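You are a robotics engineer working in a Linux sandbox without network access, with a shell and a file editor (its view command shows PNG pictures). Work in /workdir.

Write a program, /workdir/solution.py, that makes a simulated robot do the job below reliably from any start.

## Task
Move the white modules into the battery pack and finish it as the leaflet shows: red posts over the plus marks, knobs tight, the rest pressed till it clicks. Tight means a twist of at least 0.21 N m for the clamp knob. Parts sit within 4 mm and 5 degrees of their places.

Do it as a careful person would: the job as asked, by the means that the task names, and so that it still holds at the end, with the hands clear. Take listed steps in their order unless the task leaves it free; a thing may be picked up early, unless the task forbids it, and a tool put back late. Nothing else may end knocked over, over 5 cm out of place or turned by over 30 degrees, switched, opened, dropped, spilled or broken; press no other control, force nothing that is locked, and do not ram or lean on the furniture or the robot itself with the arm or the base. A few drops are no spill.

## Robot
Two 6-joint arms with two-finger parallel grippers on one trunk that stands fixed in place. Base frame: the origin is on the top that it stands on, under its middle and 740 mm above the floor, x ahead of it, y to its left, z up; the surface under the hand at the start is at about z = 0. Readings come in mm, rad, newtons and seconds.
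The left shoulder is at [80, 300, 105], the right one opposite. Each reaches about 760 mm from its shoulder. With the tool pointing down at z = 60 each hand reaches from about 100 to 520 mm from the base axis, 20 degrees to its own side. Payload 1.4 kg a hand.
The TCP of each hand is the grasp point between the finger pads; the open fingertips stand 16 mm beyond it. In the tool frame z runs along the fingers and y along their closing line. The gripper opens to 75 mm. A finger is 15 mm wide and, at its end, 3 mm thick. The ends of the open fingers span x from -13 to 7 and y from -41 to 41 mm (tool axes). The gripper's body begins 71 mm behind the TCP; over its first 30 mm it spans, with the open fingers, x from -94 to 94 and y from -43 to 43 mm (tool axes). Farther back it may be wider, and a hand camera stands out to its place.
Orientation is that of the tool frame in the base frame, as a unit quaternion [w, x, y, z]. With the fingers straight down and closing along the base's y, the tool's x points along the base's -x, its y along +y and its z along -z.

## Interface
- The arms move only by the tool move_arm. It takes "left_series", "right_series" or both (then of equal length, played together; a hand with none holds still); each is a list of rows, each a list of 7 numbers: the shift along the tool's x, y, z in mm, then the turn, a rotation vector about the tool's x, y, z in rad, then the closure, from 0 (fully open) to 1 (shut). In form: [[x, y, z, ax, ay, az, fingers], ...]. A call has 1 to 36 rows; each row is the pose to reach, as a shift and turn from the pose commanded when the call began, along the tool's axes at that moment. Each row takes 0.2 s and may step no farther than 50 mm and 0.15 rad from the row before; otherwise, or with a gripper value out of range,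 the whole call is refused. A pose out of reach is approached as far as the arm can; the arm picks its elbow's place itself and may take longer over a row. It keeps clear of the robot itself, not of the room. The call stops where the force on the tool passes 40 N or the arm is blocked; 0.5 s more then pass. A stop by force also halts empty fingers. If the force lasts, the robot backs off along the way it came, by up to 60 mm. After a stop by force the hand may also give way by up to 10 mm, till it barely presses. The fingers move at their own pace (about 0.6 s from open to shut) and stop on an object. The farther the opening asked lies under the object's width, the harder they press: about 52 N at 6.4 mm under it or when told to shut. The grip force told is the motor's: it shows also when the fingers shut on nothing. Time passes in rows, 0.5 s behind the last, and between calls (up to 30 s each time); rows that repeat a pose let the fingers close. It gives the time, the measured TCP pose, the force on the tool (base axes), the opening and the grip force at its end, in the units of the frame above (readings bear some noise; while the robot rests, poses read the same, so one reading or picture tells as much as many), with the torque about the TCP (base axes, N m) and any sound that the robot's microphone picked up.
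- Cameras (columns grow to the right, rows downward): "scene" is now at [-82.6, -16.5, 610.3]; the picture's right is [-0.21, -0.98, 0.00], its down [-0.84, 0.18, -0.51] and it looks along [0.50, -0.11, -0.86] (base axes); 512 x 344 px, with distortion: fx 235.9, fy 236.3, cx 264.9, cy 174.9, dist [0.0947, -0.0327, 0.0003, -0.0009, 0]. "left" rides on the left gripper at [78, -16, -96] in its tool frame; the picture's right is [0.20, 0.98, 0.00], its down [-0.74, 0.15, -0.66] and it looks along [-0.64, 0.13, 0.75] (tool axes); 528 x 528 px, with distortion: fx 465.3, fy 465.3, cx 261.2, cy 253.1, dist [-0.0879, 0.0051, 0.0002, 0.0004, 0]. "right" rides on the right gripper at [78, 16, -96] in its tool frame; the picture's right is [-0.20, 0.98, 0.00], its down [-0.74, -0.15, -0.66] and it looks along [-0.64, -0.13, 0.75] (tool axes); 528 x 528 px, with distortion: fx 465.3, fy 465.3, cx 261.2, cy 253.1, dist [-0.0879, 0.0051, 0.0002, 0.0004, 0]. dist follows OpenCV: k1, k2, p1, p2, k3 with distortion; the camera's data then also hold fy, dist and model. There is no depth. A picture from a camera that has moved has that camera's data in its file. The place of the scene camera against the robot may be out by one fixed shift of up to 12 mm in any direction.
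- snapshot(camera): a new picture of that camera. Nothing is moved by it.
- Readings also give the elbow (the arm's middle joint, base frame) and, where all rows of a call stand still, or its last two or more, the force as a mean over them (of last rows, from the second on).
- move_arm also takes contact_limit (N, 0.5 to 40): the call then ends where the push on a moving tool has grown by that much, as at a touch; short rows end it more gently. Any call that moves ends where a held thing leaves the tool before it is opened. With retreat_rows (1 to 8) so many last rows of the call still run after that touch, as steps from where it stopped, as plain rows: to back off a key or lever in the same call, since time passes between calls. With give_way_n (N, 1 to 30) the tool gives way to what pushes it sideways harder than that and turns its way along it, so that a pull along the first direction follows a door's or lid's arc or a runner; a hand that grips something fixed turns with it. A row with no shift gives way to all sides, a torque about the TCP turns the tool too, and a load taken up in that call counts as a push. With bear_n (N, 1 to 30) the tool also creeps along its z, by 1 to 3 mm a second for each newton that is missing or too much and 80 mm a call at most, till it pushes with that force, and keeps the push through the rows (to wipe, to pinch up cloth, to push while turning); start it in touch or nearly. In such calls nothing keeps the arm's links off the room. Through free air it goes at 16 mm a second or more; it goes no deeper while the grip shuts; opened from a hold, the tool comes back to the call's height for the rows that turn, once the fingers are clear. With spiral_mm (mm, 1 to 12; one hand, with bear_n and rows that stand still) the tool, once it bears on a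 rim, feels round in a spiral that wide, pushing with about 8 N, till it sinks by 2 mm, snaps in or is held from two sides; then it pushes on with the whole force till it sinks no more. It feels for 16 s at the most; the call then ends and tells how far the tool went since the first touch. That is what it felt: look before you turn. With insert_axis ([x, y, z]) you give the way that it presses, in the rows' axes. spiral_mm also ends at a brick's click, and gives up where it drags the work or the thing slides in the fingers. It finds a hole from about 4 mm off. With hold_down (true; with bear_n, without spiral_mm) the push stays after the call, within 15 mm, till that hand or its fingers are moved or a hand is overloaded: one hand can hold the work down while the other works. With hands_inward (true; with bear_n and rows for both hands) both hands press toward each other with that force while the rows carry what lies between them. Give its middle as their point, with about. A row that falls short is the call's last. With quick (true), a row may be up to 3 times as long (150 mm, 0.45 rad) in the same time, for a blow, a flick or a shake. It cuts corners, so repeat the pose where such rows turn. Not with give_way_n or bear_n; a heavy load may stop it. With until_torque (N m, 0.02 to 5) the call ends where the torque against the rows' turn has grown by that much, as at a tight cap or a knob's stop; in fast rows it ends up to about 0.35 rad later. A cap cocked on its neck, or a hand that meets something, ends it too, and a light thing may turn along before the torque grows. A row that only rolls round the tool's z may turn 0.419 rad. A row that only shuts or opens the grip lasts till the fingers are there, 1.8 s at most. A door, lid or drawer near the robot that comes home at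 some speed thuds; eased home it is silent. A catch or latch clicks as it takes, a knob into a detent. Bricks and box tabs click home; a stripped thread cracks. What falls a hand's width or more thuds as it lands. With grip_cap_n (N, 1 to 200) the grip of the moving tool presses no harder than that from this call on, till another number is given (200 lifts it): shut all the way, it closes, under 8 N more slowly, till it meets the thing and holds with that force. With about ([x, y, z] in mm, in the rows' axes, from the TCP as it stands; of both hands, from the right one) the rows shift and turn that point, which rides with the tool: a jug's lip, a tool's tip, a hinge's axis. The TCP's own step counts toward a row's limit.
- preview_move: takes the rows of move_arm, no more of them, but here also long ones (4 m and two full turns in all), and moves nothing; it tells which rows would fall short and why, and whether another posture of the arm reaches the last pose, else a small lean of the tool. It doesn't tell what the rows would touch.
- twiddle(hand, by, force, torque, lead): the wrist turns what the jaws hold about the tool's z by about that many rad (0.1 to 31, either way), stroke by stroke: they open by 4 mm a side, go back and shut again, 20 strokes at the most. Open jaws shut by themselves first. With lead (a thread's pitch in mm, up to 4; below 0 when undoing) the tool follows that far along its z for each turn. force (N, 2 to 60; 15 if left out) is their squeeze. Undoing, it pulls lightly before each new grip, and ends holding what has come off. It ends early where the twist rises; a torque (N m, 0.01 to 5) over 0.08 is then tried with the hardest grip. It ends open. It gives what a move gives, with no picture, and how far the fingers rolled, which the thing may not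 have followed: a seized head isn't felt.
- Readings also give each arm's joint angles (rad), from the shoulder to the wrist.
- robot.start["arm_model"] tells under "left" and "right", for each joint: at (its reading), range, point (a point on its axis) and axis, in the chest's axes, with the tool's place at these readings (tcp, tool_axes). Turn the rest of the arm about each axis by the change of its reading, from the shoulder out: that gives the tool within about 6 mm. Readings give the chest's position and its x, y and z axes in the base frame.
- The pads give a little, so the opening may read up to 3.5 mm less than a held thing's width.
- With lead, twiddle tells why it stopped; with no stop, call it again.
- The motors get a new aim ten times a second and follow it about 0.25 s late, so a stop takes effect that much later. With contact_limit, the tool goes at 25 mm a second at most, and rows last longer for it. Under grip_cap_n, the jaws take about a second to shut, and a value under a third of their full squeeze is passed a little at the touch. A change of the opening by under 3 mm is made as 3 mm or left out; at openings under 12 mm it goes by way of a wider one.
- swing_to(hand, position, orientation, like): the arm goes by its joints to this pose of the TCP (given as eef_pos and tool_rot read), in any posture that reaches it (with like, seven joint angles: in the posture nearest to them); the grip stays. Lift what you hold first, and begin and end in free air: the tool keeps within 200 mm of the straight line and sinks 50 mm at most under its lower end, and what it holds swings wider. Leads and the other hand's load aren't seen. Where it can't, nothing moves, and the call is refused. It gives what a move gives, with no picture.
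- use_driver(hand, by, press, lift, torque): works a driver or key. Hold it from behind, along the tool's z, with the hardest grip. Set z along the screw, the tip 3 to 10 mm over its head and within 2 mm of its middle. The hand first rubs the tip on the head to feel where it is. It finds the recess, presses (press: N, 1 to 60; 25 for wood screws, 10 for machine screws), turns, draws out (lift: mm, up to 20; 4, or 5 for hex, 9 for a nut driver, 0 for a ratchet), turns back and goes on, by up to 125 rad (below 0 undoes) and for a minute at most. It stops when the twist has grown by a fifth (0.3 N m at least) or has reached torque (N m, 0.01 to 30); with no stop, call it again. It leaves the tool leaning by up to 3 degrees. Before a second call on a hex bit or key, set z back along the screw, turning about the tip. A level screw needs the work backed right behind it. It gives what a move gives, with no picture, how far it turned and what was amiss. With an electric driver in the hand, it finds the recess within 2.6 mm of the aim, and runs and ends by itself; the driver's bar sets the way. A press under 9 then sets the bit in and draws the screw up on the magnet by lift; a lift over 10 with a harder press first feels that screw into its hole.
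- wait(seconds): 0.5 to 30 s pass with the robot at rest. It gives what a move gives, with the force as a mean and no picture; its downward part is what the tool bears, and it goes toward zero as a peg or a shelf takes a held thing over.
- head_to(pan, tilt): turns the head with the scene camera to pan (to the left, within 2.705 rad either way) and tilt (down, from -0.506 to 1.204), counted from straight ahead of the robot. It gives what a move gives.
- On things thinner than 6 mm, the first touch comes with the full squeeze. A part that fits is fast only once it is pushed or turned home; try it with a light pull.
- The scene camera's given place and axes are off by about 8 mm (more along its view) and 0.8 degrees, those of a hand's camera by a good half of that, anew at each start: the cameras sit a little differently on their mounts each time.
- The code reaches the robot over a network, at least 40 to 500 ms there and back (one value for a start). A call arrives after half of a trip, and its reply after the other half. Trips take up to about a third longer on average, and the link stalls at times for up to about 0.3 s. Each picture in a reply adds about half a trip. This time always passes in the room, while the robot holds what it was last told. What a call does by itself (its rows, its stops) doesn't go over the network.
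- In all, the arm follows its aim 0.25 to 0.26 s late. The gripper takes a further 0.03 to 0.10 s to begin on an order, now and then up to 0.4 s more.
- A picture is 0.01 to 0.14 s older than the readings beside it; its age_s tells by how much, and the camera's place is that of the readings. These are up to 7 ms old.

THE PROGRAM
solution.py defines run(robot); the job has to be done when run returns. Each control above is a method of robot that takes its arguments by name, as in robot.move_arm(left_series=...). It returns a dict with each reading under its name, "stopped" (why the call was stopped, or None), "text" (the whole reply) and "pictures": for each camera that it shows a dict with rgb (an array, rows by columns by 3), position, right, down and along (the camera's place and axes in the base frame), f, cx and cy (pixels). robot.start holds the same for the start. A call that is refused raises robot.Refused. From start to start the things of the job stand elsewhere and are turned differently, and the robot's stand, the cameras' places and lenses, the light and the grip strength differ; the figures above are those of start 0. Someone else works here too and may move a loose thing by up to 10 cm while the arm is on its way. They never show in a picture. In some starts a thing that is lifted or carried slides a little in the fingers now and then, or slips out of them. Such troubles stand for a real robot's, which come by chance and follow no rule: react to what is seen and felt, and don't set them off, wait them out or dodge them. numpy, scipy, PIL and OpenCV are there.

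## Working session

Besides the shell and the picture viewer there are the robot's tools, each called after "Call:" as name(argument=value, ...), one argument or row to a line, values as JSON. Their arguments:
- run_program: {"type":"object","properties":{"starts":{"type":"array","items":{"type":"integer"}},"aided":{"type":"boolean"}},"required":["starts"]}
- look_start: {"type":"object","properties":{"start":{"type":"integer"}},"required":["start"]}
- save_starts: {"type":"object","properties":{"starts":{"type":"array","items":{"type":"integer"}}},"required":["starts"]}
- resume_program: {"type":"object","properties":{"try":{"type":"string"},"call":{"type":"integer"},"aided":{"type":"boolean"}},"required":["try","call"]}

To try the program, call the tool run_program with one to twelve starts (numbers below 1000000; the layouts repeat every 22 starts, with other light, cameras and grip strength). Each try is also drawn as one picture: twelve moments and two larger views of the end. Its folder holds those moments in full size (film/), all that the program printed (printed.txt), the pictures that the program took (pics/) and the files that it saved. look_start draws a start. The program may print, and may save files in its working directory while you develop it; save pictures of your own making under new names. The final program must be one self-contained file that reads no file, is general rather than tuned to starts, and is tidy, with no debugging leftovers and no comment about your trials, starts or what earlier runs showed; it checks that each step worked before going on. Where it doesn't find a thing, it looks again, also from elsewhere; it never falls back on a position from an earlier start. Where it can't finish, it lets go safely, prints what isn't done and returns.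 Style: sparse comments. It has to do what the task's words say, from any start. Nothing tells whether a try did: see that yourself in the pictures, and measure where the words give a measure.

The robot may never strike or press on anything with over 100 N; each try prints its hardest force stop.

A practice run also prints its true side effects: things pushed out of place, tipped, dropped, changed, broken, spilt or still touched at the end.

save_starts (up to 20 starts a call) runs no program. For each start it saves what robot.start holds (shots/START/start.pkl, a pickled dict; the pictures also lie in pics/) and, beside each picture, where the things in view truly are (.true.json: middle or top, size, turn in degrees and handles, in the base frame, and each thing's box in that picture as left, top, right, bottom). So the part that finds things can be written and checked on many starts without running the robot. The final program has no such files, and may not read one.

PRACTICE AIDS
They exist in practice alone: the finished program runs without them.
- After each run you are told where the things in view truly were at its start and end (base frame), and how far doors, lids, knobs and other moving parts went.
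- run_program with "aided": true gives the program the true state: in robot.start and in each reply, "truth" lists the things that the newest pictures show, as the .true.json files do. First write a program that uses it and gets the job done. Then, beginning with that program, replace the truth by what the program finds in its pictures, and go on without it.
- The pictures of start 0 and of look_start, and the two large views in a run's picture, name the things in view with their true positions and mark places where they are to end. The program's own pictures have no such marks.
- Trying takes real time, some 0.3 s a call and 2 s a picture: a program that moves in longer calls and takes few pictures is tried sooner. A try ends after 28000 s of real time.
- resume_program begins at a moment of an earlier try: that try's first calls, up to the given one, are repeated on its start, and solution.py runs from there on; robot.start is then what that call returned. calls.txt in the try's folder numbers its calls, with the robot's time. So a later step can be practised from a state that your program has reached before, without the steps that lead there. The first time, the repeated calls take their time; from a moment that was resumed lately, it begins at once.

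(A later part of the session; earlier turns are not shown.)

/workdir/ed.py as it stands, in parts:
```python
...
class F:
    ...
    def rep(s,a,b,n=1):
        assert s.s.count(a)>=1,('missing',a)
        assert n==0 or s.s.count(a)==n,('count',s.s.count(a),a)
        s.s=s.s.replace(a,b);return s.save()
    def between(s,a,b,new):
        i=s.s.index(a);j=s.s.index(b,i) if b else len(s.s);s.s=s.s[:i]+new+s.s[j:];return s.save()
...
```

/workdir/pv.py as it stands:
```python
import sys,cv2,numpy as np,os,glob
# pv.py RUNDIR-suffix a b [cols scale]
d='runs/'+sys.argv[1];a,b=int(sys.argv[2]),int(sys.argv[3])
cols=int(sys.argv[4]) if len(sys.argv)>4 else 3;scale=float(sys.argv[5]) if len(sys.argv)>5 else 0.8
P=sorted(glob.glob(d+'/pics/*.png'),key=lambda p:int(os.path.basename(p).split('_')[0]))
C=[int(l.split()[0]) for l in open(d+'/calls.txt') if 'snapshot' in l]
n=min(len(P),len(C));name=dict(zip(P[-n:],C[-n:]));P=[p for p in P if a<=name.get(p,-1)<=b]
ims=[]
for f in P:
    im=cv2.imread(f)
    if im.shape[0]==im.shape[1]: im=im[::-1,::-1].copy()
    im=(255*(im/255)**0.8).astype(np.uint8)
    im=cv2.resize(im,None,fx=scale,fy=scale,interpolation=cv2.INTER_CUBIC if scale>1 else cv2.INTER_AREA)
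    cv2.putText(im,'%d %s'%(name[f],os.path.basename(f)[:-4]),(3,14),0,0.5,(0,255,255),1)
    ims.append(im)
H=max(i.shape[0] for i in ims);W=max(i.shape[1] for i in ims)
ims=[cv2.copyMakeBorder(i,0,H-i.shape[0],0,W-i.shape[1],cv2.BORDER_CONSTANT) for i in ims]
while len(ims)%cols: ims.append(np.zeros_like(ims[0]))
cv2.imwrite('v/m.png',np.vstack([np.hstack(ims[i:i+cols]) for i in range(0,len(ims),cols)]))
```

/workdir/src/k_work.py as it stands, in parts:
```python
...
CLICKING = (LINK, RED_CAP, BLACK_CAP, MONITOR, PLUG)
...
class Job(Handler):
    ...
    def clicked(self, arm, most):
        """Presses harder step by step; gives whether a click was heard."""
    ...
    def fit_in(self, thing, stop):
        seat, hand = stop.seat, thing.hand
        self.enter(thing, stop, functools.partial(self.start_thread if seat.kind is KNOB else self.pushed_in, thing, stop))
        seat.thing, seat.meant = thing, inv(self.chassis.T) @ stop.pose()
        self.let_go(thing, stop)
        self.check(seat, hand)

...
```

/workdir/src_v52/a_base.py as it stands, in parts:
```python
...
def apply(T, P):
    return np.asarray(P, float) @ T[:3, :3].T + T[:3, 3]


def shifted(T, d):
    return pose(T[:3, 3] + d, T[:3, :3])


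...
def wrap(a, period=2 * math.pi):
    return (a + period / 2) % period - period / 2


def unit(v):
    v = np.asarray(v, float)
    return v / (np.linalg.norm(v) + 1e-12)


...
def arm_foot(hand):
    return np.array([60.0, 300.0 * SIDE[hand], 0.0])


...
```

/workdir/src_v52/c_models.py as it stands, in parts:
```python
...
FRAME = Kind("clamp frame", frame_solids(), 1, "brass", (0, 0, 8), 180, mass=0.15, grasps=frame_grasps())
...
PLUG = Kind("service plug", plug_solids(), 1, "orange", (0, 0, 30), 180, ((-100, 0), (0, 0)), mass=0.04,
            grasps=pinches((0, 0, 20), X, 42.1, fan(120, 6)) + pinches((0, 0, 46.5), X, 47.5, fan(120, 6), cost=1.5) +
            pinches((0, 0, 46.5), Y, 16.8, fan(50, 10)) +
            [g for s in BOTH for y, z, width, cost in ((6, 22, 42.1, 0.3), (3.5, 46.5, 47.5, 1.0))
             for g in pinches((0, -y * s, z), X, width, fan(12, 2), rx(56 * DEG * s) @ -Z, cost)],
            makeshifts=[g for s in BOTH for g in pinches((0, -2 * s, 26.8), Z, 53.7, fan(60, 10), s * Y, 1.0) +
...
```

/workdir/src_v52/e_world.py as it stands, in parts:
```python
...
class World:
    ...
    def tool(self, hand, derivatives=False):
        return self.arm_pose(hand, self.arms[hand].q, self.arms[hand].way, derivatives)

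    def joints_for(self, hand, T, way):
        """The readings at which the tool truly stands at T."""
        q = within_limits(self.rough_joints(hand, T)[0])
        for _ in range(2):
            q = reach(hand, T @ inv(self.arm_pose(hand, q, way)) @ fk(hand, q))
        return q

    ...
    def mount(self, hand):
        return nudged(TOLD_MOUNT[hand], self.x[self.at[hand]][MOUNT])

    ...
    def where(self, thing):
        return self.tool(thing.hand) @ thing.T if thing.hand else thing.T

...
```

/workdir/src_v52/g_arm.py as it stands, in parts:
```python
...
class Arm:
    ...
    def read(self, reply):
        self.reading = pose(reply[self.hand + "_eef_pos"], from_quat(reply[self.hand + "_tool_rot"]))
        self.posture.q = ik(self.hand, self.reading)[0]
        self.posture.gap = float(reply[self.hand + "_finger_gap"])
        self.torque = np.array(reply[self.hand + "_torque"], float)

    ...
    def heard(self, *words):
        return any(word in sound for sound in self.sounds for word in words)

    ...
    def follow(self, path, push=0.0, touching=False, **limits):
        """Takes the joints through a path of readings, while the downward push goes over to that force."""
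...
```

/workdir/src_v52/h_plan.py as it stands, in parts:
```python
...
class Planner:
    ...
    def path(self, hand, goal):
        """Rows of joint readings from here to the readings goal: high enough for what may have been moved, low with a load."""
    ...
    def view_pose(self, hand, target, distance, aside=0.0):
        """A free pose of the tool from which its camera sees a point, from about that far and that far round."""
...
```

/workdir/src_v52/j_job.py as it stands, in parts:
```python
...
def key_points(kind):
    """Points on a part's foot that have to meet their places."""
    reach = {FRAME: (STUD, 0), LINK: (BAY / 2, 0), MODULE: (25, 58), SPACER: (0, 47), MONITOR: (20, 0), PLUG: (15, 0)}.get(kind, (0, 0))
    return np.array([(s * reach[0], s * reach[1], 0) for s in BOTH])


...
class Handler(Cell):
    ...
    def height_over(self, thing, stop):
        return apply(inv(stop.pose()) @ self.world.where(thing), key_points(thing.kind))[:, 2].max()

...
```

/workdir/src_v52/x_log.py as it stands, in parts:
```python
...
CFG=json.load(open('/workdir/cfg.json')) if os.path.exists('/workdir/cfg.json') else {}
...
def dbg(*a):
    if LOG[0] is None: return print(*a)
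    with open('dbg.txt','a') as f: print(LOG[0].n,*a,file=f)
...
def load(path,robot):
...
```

```bash
cd /workdir; export OMP_NUM_THREADS=1 OPENBLAS_NUM_THREADS=1; cat > t107.py <<'E'
import sys
sys.argv=['x']
exec(open('rp.py').read())
for f in sorted(glob.glob('v/h_*.pkl')):
    job=load(f,None);self=job.planner
    thing=job.held;hand=job.arms[thing.hand].other.hand
    points=apply(job.world.where(thing),key_points(thing.kind))
    target=min(points,key=lambda point:np.linalg.norm(point-arm_foot(hand)))
    aside=wrap(math.atan2(*job.world.tool(thing.hand)[1::-1,1])-math.atan2(*(target-arm_foot(hand))[1::-1]),math.pi)
    for dist in (340,380,420):
        T=self.view_pose(hand,target,dist,aside)
        if T is None: print(f,dist,None);continue
        v=target-(T@job.world.mount(hand))[:3,3]
        try: n=len(self.path(hand,job.arms[hand].joints_for(T)))
        except NoWay: n='no way'
        print(f,dist,'far %.0f along %.2f dip %.2f'%(np.linalg.norm(v),abs(unit(v)@job.world.where(thing)[:3,0]),-unit(v)[2]),n)
E
timeout 550 python t107.py
```

```text
v/h_052_start127_770.pkl 340 far 340 along 0.49 dip 0.48 47
v/h_052_start127_770.pkl 380 far 380 along 0.29 dip 0.69 57
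v/h_052_start127_770.pkl 420 far 420 along 0.19 dip 0.84 52
v/h_052_start130_770.pkl 340 far 408 along 0.25 dip 0.77 22
v/h_052_start130_770.pkl 380 far 380 along 0.17 dip 0.67 65
v/h_052_start130_770.pkl 420 far 420 along 0.25 dip 0.77 22
v/h_053_start135_815.pkl 340 far 408 along 0.27 dip 0.69 37
v/h_053_start135_815.pkl 380 far 380 along 0.44 dip 0.57 55
v/h_053_start135_815.pkl 420 far 420 along 0.27 dip 0.69 30
v/h_053_start135_873.pkl 340 far 408 along 0.40 dip 0.68 55
v/h_053_start135_873.pkl 380 far 380 along 0.42 dip 0.57 54
v/h_053_start135_873.pkl 420 far 420 along 0.44 dip 0.69 22
v/h_053_start136_718.pkl 340 None
v/h_053_start136_718.pkl 380 None
v/h_053_start136_718.pkl 420 None
v/h_053_start137_744.pkl 340 None
v/h_053_start137_744.pkl 380 None
v/h_053_start137_744.pkl 420 None
```

```bash
cd /workdir; python - <<'E'
from ed import F
F('k').rep('''self.thing, self.meant, self.fast, self.turns = None, None, False, 0.0''','''self.thing, self.meant, self.fast, self.turns, self.presses = None, None, False, 0.0, 0''')
F('k').between('''    def clicked(self, arm, most):''','''    def fit_in(self''','''    def clicked(self, arm, most, least=8):
        """Presses harder step by step; gives whether a click was heard."""
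        with contextlib.suppress(Trouble):
            for force in range(least, most + 1, 4):
                if arm.heard("snap", "click"):
                    break
                arm.follow([arm.joints_for(shifted(arm.tool, (0, 0, -2)))], push=force)
                dbg('press', force, arm.tool[:3, 3], arm.sounds) #dbg
        return arm.heard("snap", "click")

    def is_on_rim(self, arm):
        """Whether the plug fails to yield; it sticks so early that only pressing tells, and pressed hard on the rim it tips."""
        self.clicked(arm, 8)
        height = arm.tool[2, 3]
        return not self.clicked(arm, 20, 12) and height - arm.tool[2, 3] < 3

    def pushed_in(self, thing, stop):
        """Presses a part that has found its way in."""
        seat, arm, inside = stop.seat, self.arms[thing.hand], min(stop.mouth - 3, 8)
        if self.height_over(thing, stop) > (stop.mouth - 0.5 if seat.kind is PLUG else inside):
            return False
        seat.presses += 1
        if seat.kind is PLUG and seat.presses < 6 and self.is_on_rim(arm):
            inside = -np.inf
        elif seat.kind in CLICKING:
            seat.fast = self.clicked(arm, 28, max(8, int(arm.push) + 4))
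        else:
            self.clicked(arm, 8)
            inside = 3.5 if seat.kind is FRAME else inside
            seat.fast = self.height_over(thing, stop) < inside
            dbg('depth %.1f' % self.height_over(thing, stop)) #dbg
        if not seat.fast:
            arm.follow([arm.posture.q], push=3)
        return seat.fast or seat.kind in CLICKING and self.height_over(thing, stop) < inside

''')
F('j').rep('''        T = self.planner.view_pose(helper, target, 230, wrap(across, math.pi))
        if T is not None:
''','''        views = (self.planner.view_pose(helper, target, distance, wrap(across, math.pi)) for distance in (230, 400))
        T = next((T for T in views if T is not None), None)
        if CFG.get('nohelper'): T = None #dbg
        if T is not None:
''')
E
grep -n "def fit_in" -B3 -A3 src/k_work.py; cat ed.py; ./mk.sh; echo '{"from":["053_start135",815],"nohelper":1}' > cfg.json
```

```text
93-            arm.follow([arm.posture.q], push=3)
94-        return seat.fast or seat.kind in CLICKING and self.height_over(thing, stop) < inside
95-
96:    def fit_in(self, thing, stop):
97-        seat, hand = stop.seat, thing.hand
98-        self.enter(thing, stop, functools.partial(self.start_thread if seat.kind is KNOB else self.pushed_in, thing, stop))
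99-        seat.thing, seat.meant = thing, inv(self.chassis.T) @ stop.pose()
import glob
class F:
    def __init__(s,key): s.p=glob.glob('/workdir/src/%s*.py'%key)[0];s.s=open(s.p).read()
    def rep(s,a,b,n=1):
        assert s.s.count(a)>=1,('missing',a)
        assert n==0 or s.s.count(a)==n,('count',s.s.count(a),a)
        s.s=s.s.replace(a,b);return s.save()
    def between(s,a,b,new):
        i=s.s.index(a);j=s.s.index(b,i) if b else len(s.s);s.s=s.s[:i]+new+s.s[j:];return s.save()
    def save(s): open(s.p,'w').write(s.s);return s
```

Call:
resume_program(
  try="053_start135",
  call=815,
)

```text
start 135: the program ran to its end; ended at 1936 s after 17 calls; force stops 0; side effects: none; picture: runs/054_start135/film.png
truly, at the start (base frame, mm): pack chassis middle [330.0, 54.0, 42.0], turned -92.0 degrees; pack module middle [249.0, 310.0, 36.0], turned -99.0 degrees; pack module middle [302.0, 388.0, 36.0], turned -91.0 degrees; pack module middle [450.0, 296.0, 36.0], turned -73.0 degrees; pack module middle [434.0, 390.0, 36.0], turned -90.0 degrees; cooling spacer middle [449.0, -170.0, 47.0], turned -89.0 degrees; cooling spacer middle [451.0, -214.0, 47.0], turned -89.0 degrees; cooling spacer middle [452.0, -258.0, 47.0], turned -89.0 degrees; cooling spacer middle [453.0, -302.0, 47.0], turned -89.0 degrees; cooling spacer middle [454.0, -346.0, 47.0], turned -89.0 degrees; clamp frame middle [488.0, 63.0, 18.0], turned -92.0 degrees; clamp knob middle [130.0, -46.0, 15.0], turned -159.0 degrees; clamp knob middle [549.0, -230.0, 15.0], turned -10.0 degrees; busbar link middle [368.0, -340.0, 9.0], turned -101.0 degrees; busbar link middle [587.0, -388.0, 9.0], turned 56.0 degrees; busbar link middle [191.0, -180.0, 9.0],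 turned 160.0 degrees
truly, at the end (base frame, mm): pack chassis middle [330.0, 54.0, 42.0], turned -92.0 degrees; pack module middle [357.0, 152.0, 46.0], turned -92.0 degrees; pack module middle [356.0, 86.0, 46.0], turned 88.0 degrees; pack module middle [353.0, 21.0, 46.0], turned -92.0 degrees; pack module middle [350.0, -47.0, 46.0], turned 88.0 degrees; cooling spacer middle [348.0, -80.0, 51.0], turned -92.0 degrees; cooling spacer middle [356.0, 119.0, 51.0], turned 87.0 degrees; cooling spacer middle [358.0, 185.0, 51.0], turned 87.0 degrees; cooling spacer middle [354.0, 53.0, 51.0], turned -92.0 degrees; cooling spacer middle [351.0, -14.0, 51.0], turned -92.0 degrees; clamp frame middle [352.0, 54.0, 72.0], turned -92.0 degrees; clamp knob middle [360.0, 213.0, 91.0], turned -97.0 degrees; clamp knob middle [347.0, -107.0, 91.0], turned -81.0 degrees; busbar link middle [311.0, 55.0, 80.0], turned 87.0 degrees; busbar link middle [399.0, 117.0, 80.0], turned 88.0 degrees; busbar link middle [394.0, -15.0, 80.0], turned -93.0 degrees
The pack is finished.
832 calls 33s {'move_arm': 26, 'snapshot': 2, 'head_to': 0}
```

```bash
cd /workdir; cat runs/054_start135/dbg.txt | cut -c1-200; echo '{"from":["053_start135",815]}' > cfg.json
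```

```text
815 ---
815 put service plug [ 75. -94.  12.] lean 1 [254.6 -19.5  11.8]
821 over [-0.1 -0.1 12.4 | 0.0 0.2 -0.1] down [1.9 0.9 3.9 | 0.4 -0.6 -0.1] []
822 press 8 [254.8 -19.2  72.7] []
823 press 12 [254.5 -19.   69.8] []
824 press 16 [254.1 -18.8  68.2] []
825 KEYS {'heard': 'snap'}
825 press 20 [254.3 -18.8  64.3] ['snap']
```

Call:
resume_program(
  try="053_start135",
  call=815,
)

```text
start 135: the program ran to its end; ended at 1965 s after 23 calls; force stops 0; side effects: none; picture: runs/055_start135/film.png
truly, at the start (base frame, mm): pack chassis middle [330.0, 54.0, 42.0], turned -92.0 degrees; pack module middle [249.0, 310.0, 36.0], turned -99.0 degrees; pack module middle [302.0, 388.0, 36.0], turned -91.0 degrees; pack module middle [450.0, 296.0, 36.0], turned -73.0 degrees; pack module middle [434.0, 390.0, 36.0], turned -90.0 degrees; cooling spacer middle [449.0, -170.0, 47.0], turned -89.0 degrees; cooling spacer middle [451.0, -214.0, 47.0], turned -89.0 degrees; cooling spacer middle [452.0, -258.0, 47.0], turned -89.0 degrees; cooling spacer middle [453.0, -302.0, 47.0], turned -89.0 degrees; cooling spacer middle [454.0, -346.0, 47.0], turned -89.0 degrees; clamp frame middle [488.0, 63.0, 18.0], turned -92.0 degrees; clamp knob middle [130.0, -46.0, 15.0], turned -159.0 degrees; clamp knob middle [549.0, -230.0, 15.0], turned -10.0 degrees; busbar link middle [368.0, -340.0, 9.0], turned -101.0 degrees; busbar link middle [587.0, -388.0, 9.0], turned 56.0 degrees; busbar link middle [191.0, -180.0, 9.0], turned 160.0 degrees
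truly, at the end (base frame, mm): pack chassis middle [330.0, 54.0, 42.0], turned -92.0 degrees; pack module middle [357.0, 152.0, 46.0], turned -92.0 degrees; pack module middle [356.0, 86.0, 46.0], turned 88.0 degrees; pack module middle [353.0, 21.0, 46.0], turned -92.0 degrees; pack module middle [350.0, -47.0, 46.0], turned 88.0 degrees; cooling spacer middle [348.0, -80.0, 51.0], turned -92.0 degrees; cooling spacer middle [356.0, 119.0, 51.0], turned 87.0 degrees; cooling spacer middle [358.0, 185.0, 51.0], turned 87.0 degrees; cooling spacer middle [354.0, 53.0, 51.0], turned -92.0 degrees; cooling spacer middle [351.0, -14.0, 51.0], turned -92.0 degrees; clamp frame middle [352.0, 54.0, 72.0], turned -92.0 degrees; clamp knob middle [360.0, 213.0, 91.0], turned -97.0 degrees; clamp knob middle [347.0, -107.0, 91.0], turned -81.0 degrees; busbar link middle [311.0, 55.0, 80.0], turned 87.0 degrees; busbar link middle [399.0, 117.0, 80.0], turned 88.0 degrees; busbar link middle [394.0, -15.0, 80.0], turned -93.0 degrees
The pack is finished.
838 calls 78s {'move_arm': 67, 'snapshot': 3, 'head_to': 0}
```

```bash
cd /workdir; cat runs/055_start135/dbg.txt | cut -c1-200; python pv.py 055_start135 815 840 3 0.8; echo '{}' > cfg.json; for r in 134 136 137 138 139; do echo == $r;  grep -E 'TROUBLE|thud|BASE NOT|NOT SEEN|sits|proud|File|perched|OPENING|LETDOWN|DISPROVED' runs/053_start$r/dbg.txt | cut -c1-200; done
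```

```text
815 ---
815 put service plug [ 75. -94.  12.] lean 1 [254.6 -19.5  11.8]
817 load 0.56 [-3.2 -0.4 8.7 | 1.1 -2.8 0.5]
822 helper 0.54 [-2.3 0.6 5.9 | 0.4 -0.5 0.1]
826 over [1.0 0.0 12.8 | -0.0 -0.1 -0.1] down [1.2 2.1 4.3 | 0.6 -0.0 0.2] []
827 press 8 [254.4 -22.4  75.2] []
828 press 12 [254.3 -22.1  74.1] []
829 KEYS {'heard': 'snap'}
829 press 16 [254.1 -21.5  69.4] ['snap']
== 134
732 LETDOWN 8.4 15.0
861 sits [1.0 -0.1 -3.2 | -0.6 3.3 0.0]
== 136
112 TROUBLE stopped in row 7 (left hand): the held thing left the tool
116 perched module 0.25 [295.6 321.   34.4] [ 0.1 -0.   1. ] [module]
375 TROUBLE the clamp knob is not where it was
== 137
39 DISPROVED busbar link [ 328.5 -349.6    0. ]
110 TROUBLE stopped in row 6 (left hand): the held thing left the tool
650 TROUBLE the fingers do not get round the cell monitor
== 138
45 DISPROVED module [529.2 432.5  -0. ]
== 139
134 perched module 0.42 [184.7 423.   42. ] [-0. -0.  1.] []
134 TROUBLE the module is not where it was
253 NOT SEEN SEATED
256 sits [1.1 1.8 -0.5 | -0.1 0.4 0.7]
```

View /workdir/v/m.png

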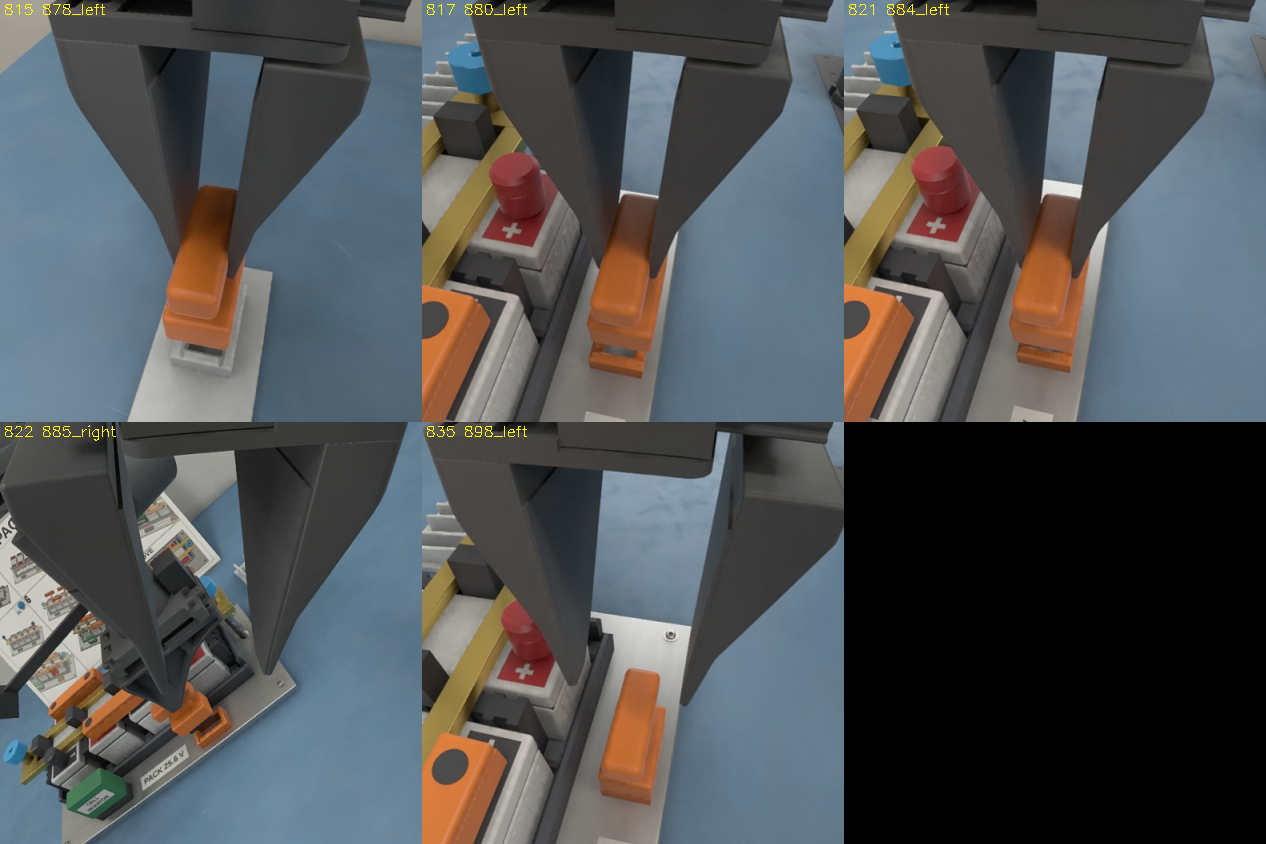

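Call:
run_program(
  starts=[140,141,142,143,144,145,146,147,148,149],
)

```text
start 140: the program ran to its end; ended at 1929 s after 848 calls; force stops 0; side effects: none; picture: runs/056_start140/film.png
truly, at the start (base frame, mm): pack chassis middle [277.0, -45.0, 42.0], turned -91.0 degrees; pack module middle [256.0, 189.0, 36.0], turned -87.0 degrees; pack module middle [188.0, 292.0, 36.0], turned -96.0 degrees; pack module middle [407.0, 219.0, 36.0], turned -81.0 degrees; pack module middle [540.0, 329.0, 36.0], turned 151.0 degrees; cooling spacer middle [490.0, -306.0, 47.0], turned -111.0 degrees; cooling spacer middle [474.0, -347.0, 47.0], turned -111.0 degrees; cooling spacer middle [458.0, -388.0, 47.0], turned -111.0 degrees; cooling spacer middle [441.0, -429.0, 47.0], turned -111.0 degrees; cooling spacer middle [425.0, -470.0, 47.0], turned -111.0 degrees; clamp frame middle [445.0, -27.0, 18.0], turned -89.0 degrees; clamp knob middle [110.0, -430.0, 15.0], turned 113.0 degrees; clamp knob middle [246.0, -374.0, 15.0], turned -18.0 degrees; busbar link middle [182.0, -289.0, 9.0], turned -179.0 degrees; busbar link middle [232.0, -527.0, 9.0], turned 177.0 degrees; busbar link middle [255.0, -296.0, 9.0], turned -92.0 degrees
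truly, at the end (base frame, mm): pack chassis middle [277.0, -45.0, 42.0], turned -91.0 degrees; pack module middle [303.0, 53.0, 46.0], turned -91.0 degrees; pack module middle [299.0, -144.0, 46.0], turned 89.0 degrees; pack module middle [300.0, -79.0, 46.0], turned -91.0 degrees; pack module middle [302.0, -13.0, 46.0], turned 89.0 degrees; cooling spacer middle [300.0, -111.0, 51.0], turned -90.0 degrees; cooling spacer middle [303.0, 87.0, 51.0], turned -90.0 degrees; cooling spacer middle [303.0, 20.0, 51.0], turned -92.0 degrees; cooling spacer middle [298.0, -178.0, 51.0], turned -90.0 degrees; cooling spacer middle [301.0, -46.0, 51.0], turned -91.0 degrees; clamp frame middle [302.0, -46.0, 72.0], turned -91.0 degrees; clamp knob middle [304.0, 115.0, 91.0], turned -171.0 degrees; clamp knob middle [297.0, -205.0, 91.0], turned -114.0 degrees; busbar link middle [258.0, -44.0, 80.0], turned -92.0 degrees; busbar link middle [342.0, -112.0, 80.0], turned -91.0 degrees; busbar link middle [345.0, 20.0, 80.0], turned -90.0 degrees
The pack is finished.
848 calls 1557s {'move_arm': 1162, 'head_to': 10, 'snapshot': 153, 'swing_to': 7}

start 141: the program ran to its end; ended at 307 s after 162 calls; force stops 0; side effects: none; picture: runs/056_start141/film.png
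truly, at the start (base frame, mm): pack chassis middle [339.0, 79.0, 42.0], turned -91.0 degrees; pack module middle [221.0, 360.0, 36.0], turned -87.0 degrees; pack module middle [207.0, 456.0, 36.0], turned -92.0 degrees; pack module middle [495.0, 361.0, 36.0], turned -99.0 degrees; pack module middle [368.0, 448.0, 36.0], turned -77.0 degrees; cooling spacer middle [467.0, -149.0, 47.0], turned -89.0 degrees; cooling spacer middle [468.0, -193.0, 47.0], turned -89.0 degrees; cooling spacer middle [469.0, -237.0, 47.0], turned -89.0 degrees; cooling spacer middle [469.0, -281.0, 47.0], turned -89.0 degrees; cooling spacer middle [470.0, -325.0, 47.0], turned -89.0 degrees; clamp frame middle [509.0, 109.0, 18.0], turned -90.0 degrees; clamp knob middle [250.0, -267.0, 15.0], turned 83.0 degrees; clamp knob middle [155.0, -13.0, 15.0], turned 39.0 degrees; busbar link middle [326.0, -282.0, 9.0], turned 44.0 degrees; busbar link middle [449.0, -405.0, 9.0], turned 27.0 degrees; busbar link middle [181.0, -190.0, 9.0], turned 20.0 degrees
truly, at the end (base frame, mm): pack chassis middle [339.0, 79.0, 42.0], turned -91.0 degrees; pack module middle [221.0, 360.0, 36.0], turned -87.0 degrees; pack module middle [207.0, 456.0, 36.0], turned -92.0 degrees; pack module middle [495.0, 361.0, 36.0], turned -99.0 degrees; pack module middle [368.0, 448.0, 36.0], turned -77.0 degrees; cooling spacer middle [467.0, -149.0, 47.0], turned -89.0 degrees; cooling spacer middle [468.0, -193.0, 47.0], turned -89.0 degrees; cooling spacer middle [469.0, -237.0, 47.0], turned -89.0 degrees; cooling spacer middle [469.0, -281.0, 47.0], turned -89.0 degrees; cooling spacer middle [470.0, -325.0, 47.0], turned -89.0 degrees; clamp frame middle [509.0, 109.0, 18.0], turned -90.0 degrees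; clamp knob middle [250.0, -267.0, 15.0], turned 83.0 degrees; clamp knob middle [155.0, -13.0, 15.0], turned 39.0 degrees; busbar link middle [326.0, -282.0, 9.0], turned 44.0 degrees; busbar link middle [449.0, -405.0, 9.0], turned 27.0 degrees; busbar link middle [181.0, -190.0, 9.0], turned 20.0 degrees
Mishap: the chassis was not found
Mishap: the chassis was not found
Not done: module, module, module, module, cooling spacer, cooling spacer, cooling spacer, cooling spacer, cooling spacer, clamp frame, clamp knob, clamp knob, busbar link, busbar link, busbar link, red cap, black cap, cell monitor, service plug
162 calls 231s {'move_arm': 102, 'head_to': 14, 'snapshot': 51}

start 142: the program ran to its end; ended at 1797 s after 828 calls; force stops 0; side effects: none; picture: runs/056_start142/film.png
truly, at the start (base frame, mm): pack chassis middle [280.0, 16.0, 42.0], turned 109.0 degrees; pack module middle [283.0, 264.0, 36.0], turned -84.0 degrees; pack module middle [278.0, 353.0, 36.0], turned -97.0 degrees; pack module middle [431.0, 257.0, 36.0], turned -94.0 degrees; pack module middle [432.0, 340.0, 36.0], turned -93.0 degrees; cooling spacer middle [454.0, -217.0, 47.0], turned -84.0 degrees; cooling spacer middle [459.0, -261.0, 47.0], turned -84.0 degrees; cooling spacer middle [464.0, -304.0, 47.0], turned -84.0 degrees; cooling spacer middle [469.0, -348.0, 47.0], turned -84.0 degrees; cooling spacer middle [473.0, -392.0, 47.0], turned -84.0 degrees; clamp frame middle [492.0, 11.0, 18.0], turned -87.0 degrees; clamp knob middle [106.0, -433.0, 15.0], turned -137.0 degrees; busbar link middle [44.0, -161.0, 9.0], turned -22.0 degrees; busbar link middle [313.0, -328.0, 9.0], turned 96.0 degrees; terminal cap middle [242.0, -543.0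, 11.0], turned -51.0 degrees; cell monitor middle [411.0, 420.0, 11.0], turned 2.0 degrees
truly, at the end (base frame, mm): pack chassis middle [280.0, 16.0, 42.0], turned 109.0 degrees; pack module middle [226.0, 103.0, 46.0], turned -71.0 degrees; pack module middle [246.0, 40.0, 46.0], turned 109.0 degrees; pack module middle [268.0, -22.0, 46.0], turned -71.0 degrees; pack module middle [290.0, -85.0, 46.0], turned 109.0 degrees; cooling spacer middle [236.0, 72.0, 51.0], turned -71.0 degrees; cooling spacer middle [278.0, -53.0, 51.0], turned -71.0 degrees; cooling spacer middle [300.0, -117.0, 51.0], turned -71.0 degrees; cooling spacer middle [215.0, 134.0, 51.0], turned -71.0 degrees; cooling spacer middle [258.0, 9.0, 51.0], turned -71.0 degrees; clamp frame middle [258.0, 10.0, 72.0], turned -71.0 degrees; clamp knob middle [309.0, -143.0, 91.0], turned -75.0 degrees; clamp knob middle [207.0, 160.0, 91.0], turned -130.0 degrees; busbar link middle [238.0, -68.0, 80.0], turned -71.0 degrees; busbar link middle [196.0, 58.0, 80.0], turned 108.0 degrees; busbar link middle [298.0, 22.0, 80.0], turned -71.0 degrees
Mishap: stopped in row 5 (right hand): the held thing left the tool
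Mishap: the fingers do not get round the busbar link
Mishap: the fingers do not get round the busbar link
Mishap: no free way for the right arm
Mishap: the fingers do not get round the busbar link
The pack is finished.
828 calls 1455s {'move_arm': 1073, 'head_to': 10, 'snapshot': 150, 'swing_to': 7}

start 143: the program ran to its end; ended at 1910 s after 782 calls; force stops 0; side effects: none; picture: runs/056_start143/film.png
truly, at the start (base frame, mm): pack chassis middle [331.0, 147.0, 42.0], turned -92.0 degrees; pack module middle [173.0, 340.0, 36.0], turned -8.0 degrees; pack module middle [391.0, 443.0, 36.0], turned 123.0 degrees; pack module middle [510.0, 430.0, 36.0], turned 4.0 degrees; pack module middle [653.0, 496.0, 36.0], turned 64.0 degrees; cooling spacer middle [433.0, -137.0, 47.0], turned -126.0 degrees; cooling spacer middle [407.0, -173.0, 47.0], turned -126.0 degrees; cooling spacer middle [381.0, -208.0, 47.0], turned -126.0 degrees; cooling spacer middle [355.0, -244.0, 47.0], turned -126.0 degrees; cooling spacer middle [329.0, -279.0, 47.0], turned -126.0 degrees; clamp frame middle [504.0, 150.0, 18.0], turned -86.0 degrees; clamp knob middle [221.0, -122.0, 15.0], turned -87.0 degrees; clamp knob middle [662.0, -171.0, 15.0], turned -4.0 degrees; busbar link middle [123.0, -15.0, 9.0], turned -32.0 degrees; busbar link middle [142.0, 171.0, 9.0], turned -130.0 degrees; busbar link middle [189.0, -321.0, 9.0], turned -149.0 degrees
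truly, at the end (base frame, mm): pack chassis middle [331.0, 147.0, 42.0], turned -92.0 degrees; pack module middle [350.0, 47.0, 46.0], turned 88.0 degrees; pack module middle [357.0, 178.0, 46.0], turned 88.0 degrees; pack module middle [358.0, 244.0, 46.0], turned -92.0 degrees; pack module middle [353.0, 113.0, 46.0], turned -92.0 degrees; cooling spacer middle [359.0, 277.0, 51.0], turned -93.0 degrees; cooling spacer middle [350.0, 14.0, 51.0], turned -92.0 degrees; cooling spacer middle [355.0, 146.0, 51.0], turned -92.0 degrees; cooling spacer middle [357.0, 212.0, 51.0], turned -93.0 degrees; cooling spacer middle [352.0, 81.0, 51.0], turned -91.0 degrees; clamp frame middle [353.0, 147.0, 72.0], turned -92.0 degrees; clamp knob middle [361.0, 306.0, 91.0], turned 163.0 degrees; clamp knob middle [349.0, -14.0, 91.0], turned 51.0 degrees; busbar link middle [400.0, 210.0, 80.0], turned 89.0 degrees; busbar link middle [312.0, 148.0, 80.0], turned 87.0 degrees; busbar link middle [395.0, 78.0, 80.0], turned 88.0 degrees
The pack is finished.
782 calls 1510s {'move_arm': 1108, 'head_to': 11, 'snapshot': 170, 'swing_to': 4}

start 144: the program ran to its end; ended at 1763 s after 778 calls; force stops 0; side effects: none; picture: runs/056_start144/film.png
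truly, at the start (base frame, mm): pack chassis middle [332.0, -266.0, 42.0], turned -88.0 degrees; pack module middle [286.0, 42.0, 36.0], turned -135.0 degrees; pack module middle [437.0, -9.0, 36.0], turned -96.0 degrees; pack module middle [331.0, 280.0, 36.0], turned -66.0 degrees; pack module middle [64.0, -125.0, 36.0], turned 2.0 degrees; cooling spacer middle [435.0, -496.0, 47.0], turned -97.0 degrees; cooling spacer middle [430.0, -540.0, 47.0], turned -97.0 degrees; cooling spacer middle [425.0, -583.0, 47.0], turned -97.0 degrees; cooling spacer middle [420.0, -627.0, 47.0], turned -97.0 degrees; cooling spacer middle [415.0, -671.0, 47.0], turned -97.0 degrees; clamp frame middle [500.0, -240.0, 18.0], turned -89.0 degrees; clamp knob middle [255.0, -617.0, 15.0], turned -14.0 degrees; clamp knob middle [193.0, -394.0, 15.0], turned 27.0 degrees; busbar link middle [276.0, -673.0, 9.0], turned 174.0 degrees; busbar link middle [281.0, -523.0, 9.0], turned 33.0 degrees; busbar link middle [74.0, -598.0, 9.0], turned -86.0 degrees
truly, at the end (base frame, mm): pack chassis middle [331.0, -266.0, 42.0], turned -88.0 degrees; pack module middle [351.0, -166.0, 46.0], turned -87.0 degrees; pack module middle [358.0, -297.0, 46.0], turned -88.0 degrees; pack module middle [360.0, -363.0, 46.0], turned 92.0 degrees; pack module middle [355.0, -231.0, 46.0], turned 93.0 degrees; cooling spacer middle [355.0, -265.0, 51.0], turned -87.0 degrees; cooling spacer middle [353.0, -198.0, 51.0], turned -87.0 degrees; cooling spacer middle [358.0, -329.0, 51.0], turned -87.0 degrees; cooling spacer middle [361.0, -396.0, 51.0], turned -87.0 degrees; cooling spacer middle [351.0, -132.0, 51.0], turned -87.0 degrees; clamp frame middle [356.0, -264.0, 72.0], turned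 -88.0 degrees; clamp knob middle [348.0, -105.0, 91.0], turned 141.0 degrees; clamp knob middle [362.0, -425.0, 91.0], turned -71.0 degrees; busbar link middle [401.0, -329.0, 80.0], turned 92.0 degrees; busbar link middle [396.0, -197.0, 80.0], turned 93.0 degrees; busbar link middle [312.0, -267.0, 80.0], turned 92.0 degrees
The pack is finished.
778 calls 1461s {'move_arm': 1077, 'head_to': 11, 'snapshot': 141, 'swing_to': 2}

start 145: the program ran to its end; ended at 2020 s after 863 calls; force stops 0; side effects: none; picture: runs/056_start145/film.png
truly, at the start (base frame, mm): pack chassis middle [321.0, 150.0, 42.0], turned -90.0 degrees; pack module middle [143.0, 411.0, 36.0], turned 12.0 degrees; pack module middle [272.0, 696.0, 36.0], turned -77.0 degrees; pack module middle [361.0, 396.0, 36.0], turned -87.0 degrees; pack module middle [503.0, 450.0, 36.0], turned -82.0 degrees; cooling spacer middle [429.0, -102.0, 47.0], turned -119.0 degrees; cooling spacer middle [408.0, -141.0, 47.0], turned -119.0 degrees; cooling spacer middle [387.0, -179.0, 47.0], turned -119.0 degrees; cooling spacer middle [365.0, -218.0, 47.0], turned -119.0 degrees; cooling spacer middle [344.0, -257.0, 47.0], turned -119.0 degrees; clamp frame middle [479.0, 145.0, 18.0], turned -88.0 degrees; clamp knob middle [583.0, -140.0, 15.0], turned -64.0 degrees; clamp knob middle [255.0, -93.0, 15.0], turned -79.0 degrees; busbar link middle [333.0, -390.0, 9.0], turned -122.0 degrees; busbar link middle [112.0, -72.0, 9.0], turned -9.0 degrees; busbar link middle [120.0, 153.0, 9.0], turned -19.0 degrees
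truly, at the end (base frame, mm): pack chassis middle [321.0, 150.0, 42.0], turned -90.0 degrees; pack module middle [345.0, 51.0, 46.0], turned 90.0 degrees; pack module middle [344.0, 117.0, 46.0], turned -90.0 degrees; pack module middle [345.0, 249.0, 46.0], turned -90.0 degrees; pack module middle [345.0, 183.0, 46.0], turned 90.0 degrees; cooling spacer middle [345.0, 218.0, 51.0], turned -90.0 degrees; cooling spacer middle [345.0, 282.0, 51.0], turned -91.0 degrees; cooling spacer middle [346.0, 83.0, 51.0], turned -90.0 degrees; cooling spacer middle [345.0, 18.0, 51.0], turned -90.0 degrees; cooling spacer middle [345.0, 150.0, 51.0], turned 90.0 degrees; clamp frame middle [344.0, 151.0, 72.0], turned -90.0 degrees; clamp knob middle [345.0, -10.0, 91.0], turned -57.0 degrees; clamp knob middle [345.0, 310.0, 91.0], turned 15.0 degrees; busbar link middle [388.0, 84.0, 80.0], turned -90.0 degrees; busbar link middle [302.0, 150.0, 80.0], turned -91.0 degrees; busbar link middle [388.0, 216.0, 80.0], turned 90.0 degrees
The pack is finished.
863 calls 1661s {'move_arm': 1246, 'head_to': 12, 'snapshot': 174, 'swing_to': 5}

start 146: the program ran to its end; ended at 3791 s after 1139 calls; force stops 0; side effects: none; picture: runs/056_start146/film.png
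truly, at the start (base frame, mm): pack chassis middle [334.0, 279.0, 42.0], turned -88.0 degrees; pack module middle [154.0, 597.0, 36.0], turned -27.0 degrees; pack module middle [295.0, 586.0, 36.0], turned 81.0 degrees; pack module middle [429.0, 506.0, 36.0], turned -87.0 degrees; pack module middle [639.0, 540.0, 36.0], turned -1.0 degrees; cooling spacer middle [395.0, -2.0, 47.0], turned -90.0 degrees; cooling spacer middle [395.0, -46.0, 47.0], turned -90.0 degrees; cooling spacer middle [395.0, -90.0, 47.0], turned -90.0 degrees; cooling spacer middle [396.0, -134.0, 47.0], turned -90.0 degrees; cooling spacer middle [396.0, -178.0, 47.0], turned -90.0 degrees; clamp frame middle [498.0, 269.0, 18.0], turned -85.0 degrees; clamp knob middle [222.0, -172.0, 15.0], turned 58.0 degrees; clamp knob middle [383.0, -279.0, 15.0], turned 75.0 degrees; busbar link middle [290.0, -46.0, 9.0], turned -121.0 degrees; busbar link middle [72.0, 83.0, 9.0], turned -109.0 degrees; busbar link middle [162.0, -58.0, 9.0], turned 69.0 degrees
truly, at the end (base frame, mm): pack chassis middle [334.0, 279.0, 42.0], turned -88.0 degrees; pack module middle [360.0, 246.0, 46.0], turned -88.0 degrees; pack module middle [358.0, 312.0, 46.0], turned 92.0 degrees; pack module middle [354.0, 378.0, 46.0], turned -88.0 degrees; pack module middle [363.0, 180.0, 46.0], turned 92.0 degrees; cooling spacer middle [353.0, 411.0, 51.0], turned -88.0 degrees; cooling spacer middle [363.0, 147.0, 51.0], turned -89.0 degrees; cooling spacer middle [355.0, 345.0, 51.0], turned -89.0 degrees; cooling spacer middle [360.0, 213.0, 51.0], turned 92.0 degrees; cooling spacer middle [357.0, 278.0, 51.0], turned 91.0 degrees; clamp frame middle [359.0, 279.0, 72.0], turned -88.0 degrees; clamp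 knob middle [352.0, 439.0, 91.0], turned 119.0 degrees; clamp knob middle [364.0, 120.0, 91.0], turned -15.0 degrees; busbar link middle [404.0, 215.0, 80.0], turned 92.0 degrees; busbar link middle [399.0, 347.0, 80.0], turned 93.0 degrees; busbar link middle [315.0, 278.0, 80.0], turned 92.0 degrees
Mishap: the fingers do not get round the cooling spacer
Mishap: no service plug was found within reach
Mishap: no service plug was found within reach
Mishap: no service plug was found within reach
Mishap: no service plug was found within reach
Not done: service plug
1139 calls 2816s {'move_arm': 1889, 'head_to': 24, 'snapshot': 270, 'swing_to': 3}

start 147: the program ran to its end; ended at 2866 s after 686 calls; force stops 0; side effects: none; picture: runs/056_start147/film.png
truly, at the start (base frame, mm): pack chassis middle [295.0, 252.0, 42.0], turned -95.0 degrees; pack module middle [217.0, 576.0, 36.0], turned 92.0 degrees; pack module middle [330.0, 768.0, 36.0], turned 99.0 degrees; pack module middle [254.0, 490.0, 36.0], turned -104.0 degrees; pack module middle [370.0, 600.0, 36.0], turned 96.0 degrees; cooling spacer middle [438.0, -23.0, 47.0], turned -83.0 degrees; cooling spacer middle [443.0, -67.0, 47.0], turned -83.0 degrees; cooling spacer middle [448.0, -110.0, 47.0], turned -83.0 degrees; cooling spacer middle [453.0, -154.0, 47.0], turned -83.0 degrees; cooling spacer middle [459.0, -198.0, 47.0], turned -83.0 degrees; clamp frame middle [513.0, 251.0, 18.0], turned -91.0 degrees; clamp knob middle [418.0, -286.0, 15.0], turned -98.0 degrees; clamp knob middle [537.0, -83.0, 15.0], turned -69.0 degrees; busbar link middle [277.0, -116.0, 9.0], turned -91.0 degrees; busbar link middle [111.0, -127.0, 9.0], turned -152.0 degrees; busbar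 link middle [109.0, -33.0, 9.0], turned 95.0 degrees
truly, at the end (base frame, mm): pack chassis middle [295.0, 252.0, 42.0], turned -95.0 degrees; pack module middle [217.0, 576.0, 36.0], turned 92.0 degrees; pack module middle [323.0, 283.0, 46.0], turned 85.0 degrees; pack module middle [328.0, 349.0, 46.0], turned -96.0 degrees; pack module middle [309.0, 152.0, 46.0], turned 85.0 degrees; cooling spacer middle [438.0, -23.0, 47.0], turned -83.0 degrees; cooling spacer middle [443.0, -67.0, 47.0], turned -83.0 degrees; cooling spacer middle [448.0, -110.0, 47.0], turned -83.0 degrees; cooling spacer middle [453.0, -154.0, 47.0], turned -83.0 degrees; cooling spacer middle [459.0, -198.0, 47.0], turned -83.0 degrees; clamp frame middle [513.0, 251.0, 18.0], turned -91.0 degrees; clamp knob middle [418.0, -286.0, 15.0], turned -98.0 degrees; clamp knob middle [537.0, -83.0, 15.0], turned -69.0 degrees; busbar link middle [277.0, -116.0, 9.0], turned -91.0 degrees; busbar link middle [111.0, -127.0, 9.0], turned -152.0 degrees; busbar link middle [109.0, -33.0, 9.0], turned 95.0 degrees
Mishap: no module was found within reach
Mishap: no module was found within reach
Mishap: no module was found within reach
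Mishap: no module was found within reach
Mishap: no module was found within reach
Mishap: no module was found within reach
Not done: module, cooling spacer, cooling spacer, cooling spacer, cooling spacer, cooling spacer, clamp frame, clamp knob, clamp knob, busbar link, busbar link, busbar link, red cap, black cap, cell monitor, service plug
686 calls 2215s {'move_arm': 1093, 'head_to': 30, 'snapshot': 192}

start 148: the program ran to its end; ended at 2470 s after 967 calls; force stops 0; side effects: none; picture: runs/056_start148/film.png
truly, at the start (base frame, mm): pack chassis middle [329.0, 146.0, 42.0], turned -89.0 degrees; pack module middle [223.0, 446.0, 36.0], turned 88.0 degrees; pack module middle [610.0, 609.0, 36.0], turned -158.0 degrees; pack module middle [467.0, 399.0, 36.0], turned -89.0 degrees; pack module middle [471.0, 500.0, 36.0], turned -87.0 degrees; cooling spacer middle [445.0, -76.0, 47.0], turned -98.0 degrees; cooling spacer middle [439.0, -120.0, 47.0], turned -98.0 degrees; cooling spacer middle [432.0, -164.0, 47.0], turned -98.0 degrees; cooling spacer middle [426.0, -207.0, 47.0], turned -98.0 degrees; cooling spacer middle [420.0, -251.0, 47.0], turned -98.0 degrees; clamp frame middle [509.0, 146.0, 18.0], turned -90.0 degrees; clamp knob middle [272.0, -193.0, 15.0], turned -120.0 degrees; clamp knob middle [495.0, -388.0, 15.0], turned 14.0 degrees; busbar link middle [303.0, -99.0, 9.0], turned -113.0 degrees; busbar link middle [262.0, -387.0, 9.0], turned -177.0 degrees; busbar link middle [104.0, 40.0, 9.0], turned 154.0 degrees
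truly, at the end (base frame, mm): pack chassis middle [329.0, 146.0, 42.0], turned -89.0 degrees; pack module middle [352.0, 178.0, 46.0], turned 91.0 degrees; pack module middle [354.0, 47.0, 46.0], turned 91.0 degrees; pack module middle [350.0, 245.0, 46.0], turned -89.0 degrees; pack module middle [353.0, 114.0, 46.0], turned -89.0 degrees; cooling spacer middle [350.0, 277.0, 51.0], turned -89.0 degrees; cooling spacer middle [351.0, 211.0, 51.0], turned 91.0 degrees; cooling spacer middle [356.0, 14.0, 51.0], turned -88.0 degrees; cooling spacer middle [353.0, 146.0, 51.0], turned -89.0 degrees; cooling spacer middle [353.0, 80.0, 51.0], turned 91.0 degrees; clamp frame middle [351.0, 146.0, 72.0], turned -89.0 degrees; clamp knob middle [350.0, 306.0, 91.0], turned 171.0 degrees; clamp knob middle [356.0, -14.0, 91.0], turned -111.0 degrees; busbar link middle [397.0, 81.0, 80.0], turned -89.0 degrees; busbar link middle [394.0, 213.0, 80.0], turned 92.0 degrees; busbar link middle [310.0, 145.0, 80.0], turned 91.0 degrees
Mishap: the module is not where it was
Mishap: the cooling spacer does not go in
Mishap: the cooling spacer does not sit in its place
The pack is finished.
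967 calls 1982s {'move_arm': 1492, 'head_to': 12, 'snapshot': 220, 'swing_to': 8}

start 149: the program ran to its end; ended at 2001 s after 802 calls; force stops 0; side effects: none; picture: runs/056_start149/film.png
truly, at the start (base frame, mm): pack chassis middle [310.0, 48.0, 42.0], turned -92.0 degrees; pack module middle [274.0, 302.0, 36.0], turned 87.0 degrees; pack module middle [301.0, 390.0, 36.0], turned -80.0 degrees; pack module middle [472.0, 293.0, 36.0], turned -100.0 degrees; pack module middle [514.0, 414.0, 36.0], turned -3.0 degrees; cooling spacer middle [481.0, -185.0, 47.0], turned -89.0 degrees; cooling spacer middle [482.0, -229.0, 47.0], turned -89.0 degrees; cooling spacer middle [482.0, -273.0, 47.0], turned -89.0 degrees; cooling spacer middle [483.0, -317.0, 47.0], turned -89.0 degrees; cooling spacer middle [483.0, -361.0, 47.0], turned -89.0 degrees; clamp frame middle [507.0, 34.0, 18.0], turned -94.0 degrees; clamp knob middle [275.0, -199.0, 15.0], turned -110.0 degrees; clamp knob middle [159.0, -442.0, 15.0], turned 91.0 degrees; busbar link middle [137.0, -49.0, 9.0], turned -60.0 degrees; busbar link middle [92.0, -154.0, 9.0], turned 55.0 degrees; busbar link middle [603.0, -277.0, 9.0], turned -21.0 degrees
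truly, at the end (base frame, mm): pack chassis middle [309.0, 48.0, 42.0], turned -92.0 degrees; pack module middle [334.0, 81.0, 46.0], turned 88.0 degrees; pack module middle [337.0, 147.0, 46.0], turned -92.0 degrees; pack module middle [333.0, 15.0, 46.0], turned -92.0 degrees; pack module middle [330.0, -51.0, 46.0], turned 88.0 degrees; cooling spacer middle [336.0, 114.0, 51.0], turned -91.0 degrees; cooling spacer middle [338.0, 180.0, 51.0], turned 88.0 degrees; cooling spacer middle [334.0, 48.0, 51.0], turned -91.0 degrees; cooling spacer middle [331.0, -19.0, 51.0], turned -92.0 degrees; cooling spacer middle [329.0, -85.0, 51.0], turned -91.0 degrees; clamp frame middle [335.0, 49.0, 72.0], turned -92.0 degrees; clamp knob middle [338.0, 208.0, 91.0], turned 80.0 degrees; clamp knob middle [328.0, -112.0, 91.0], turned 80.0 degrees; busbar link middle [290.0, 49.0, 80.0], turned -92.0 degrees; busbar link middle [379.0, 112.0, 80.0], turned 87.0 degrees; busbar link middle [374.0, -20.0, 80.0], turned 88.0 degrees
The pack is finished.
802 calls 1571s {'move_arm': 1163, 'head_to': 11, 'snapshot': 169, 'swing_to': 4}
```

```bash
cd /workdir; head -20 runs/056_start141/dbg.txt | cut -c1-200; python pv.py 056_start141 0 22 3 0.9; ls runs/056_start141/pics | head -20
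```

```text
0 ---
16 search ['chassis'] [-150. -950.    0.]
18 search ['chassis'] [-150. -950.    0.]
20 search ['chassis'] [-150. -950.    0.]
22 search ['chassis'] [-150. -950.    0.]
24 search ['chassis'] [-150. -950.    0.]
26 search ['chassis'] [-150. -950.    0.]
28 search ['chassis'] [-150. -950.    0.]
30 search ['chassis'] [-150. -950.    0.]
32 search ['chassis'] [-150. -950.    0.]
34 search ['chassis'] [-150. -950.    0.]
36 search ['chassis'] [-150. -950.    0.]
38 search ['chassis'] [-150. -950.    0.]
47 search ['chassis'] [-150. -950.    0.]
49 search ['chassis'] [-150. -950.    0.]
51 search ['chassis'] [-150. -950.    0.]
53 search ['chassis'] [-150. -950.    0.]
55 search ['chassis'] [-150. -950.    0.]
57 search ['chassis'] [-150. -950.    0.]
59 search ['chassis'] [-150. -950.    0.]
000_left.json
000_left.png
000_right.json
000_right.png
000_scene.json
000_scene.png
008_scene.json
008_scene.png
010_scene.json
010_scene.png
012_scene.json
012_scene.png
014_scene.json
014_scene.png
016_scene.json
016_scene.png
018_right.json
018_right.png
021_right.json
021_right.png
```

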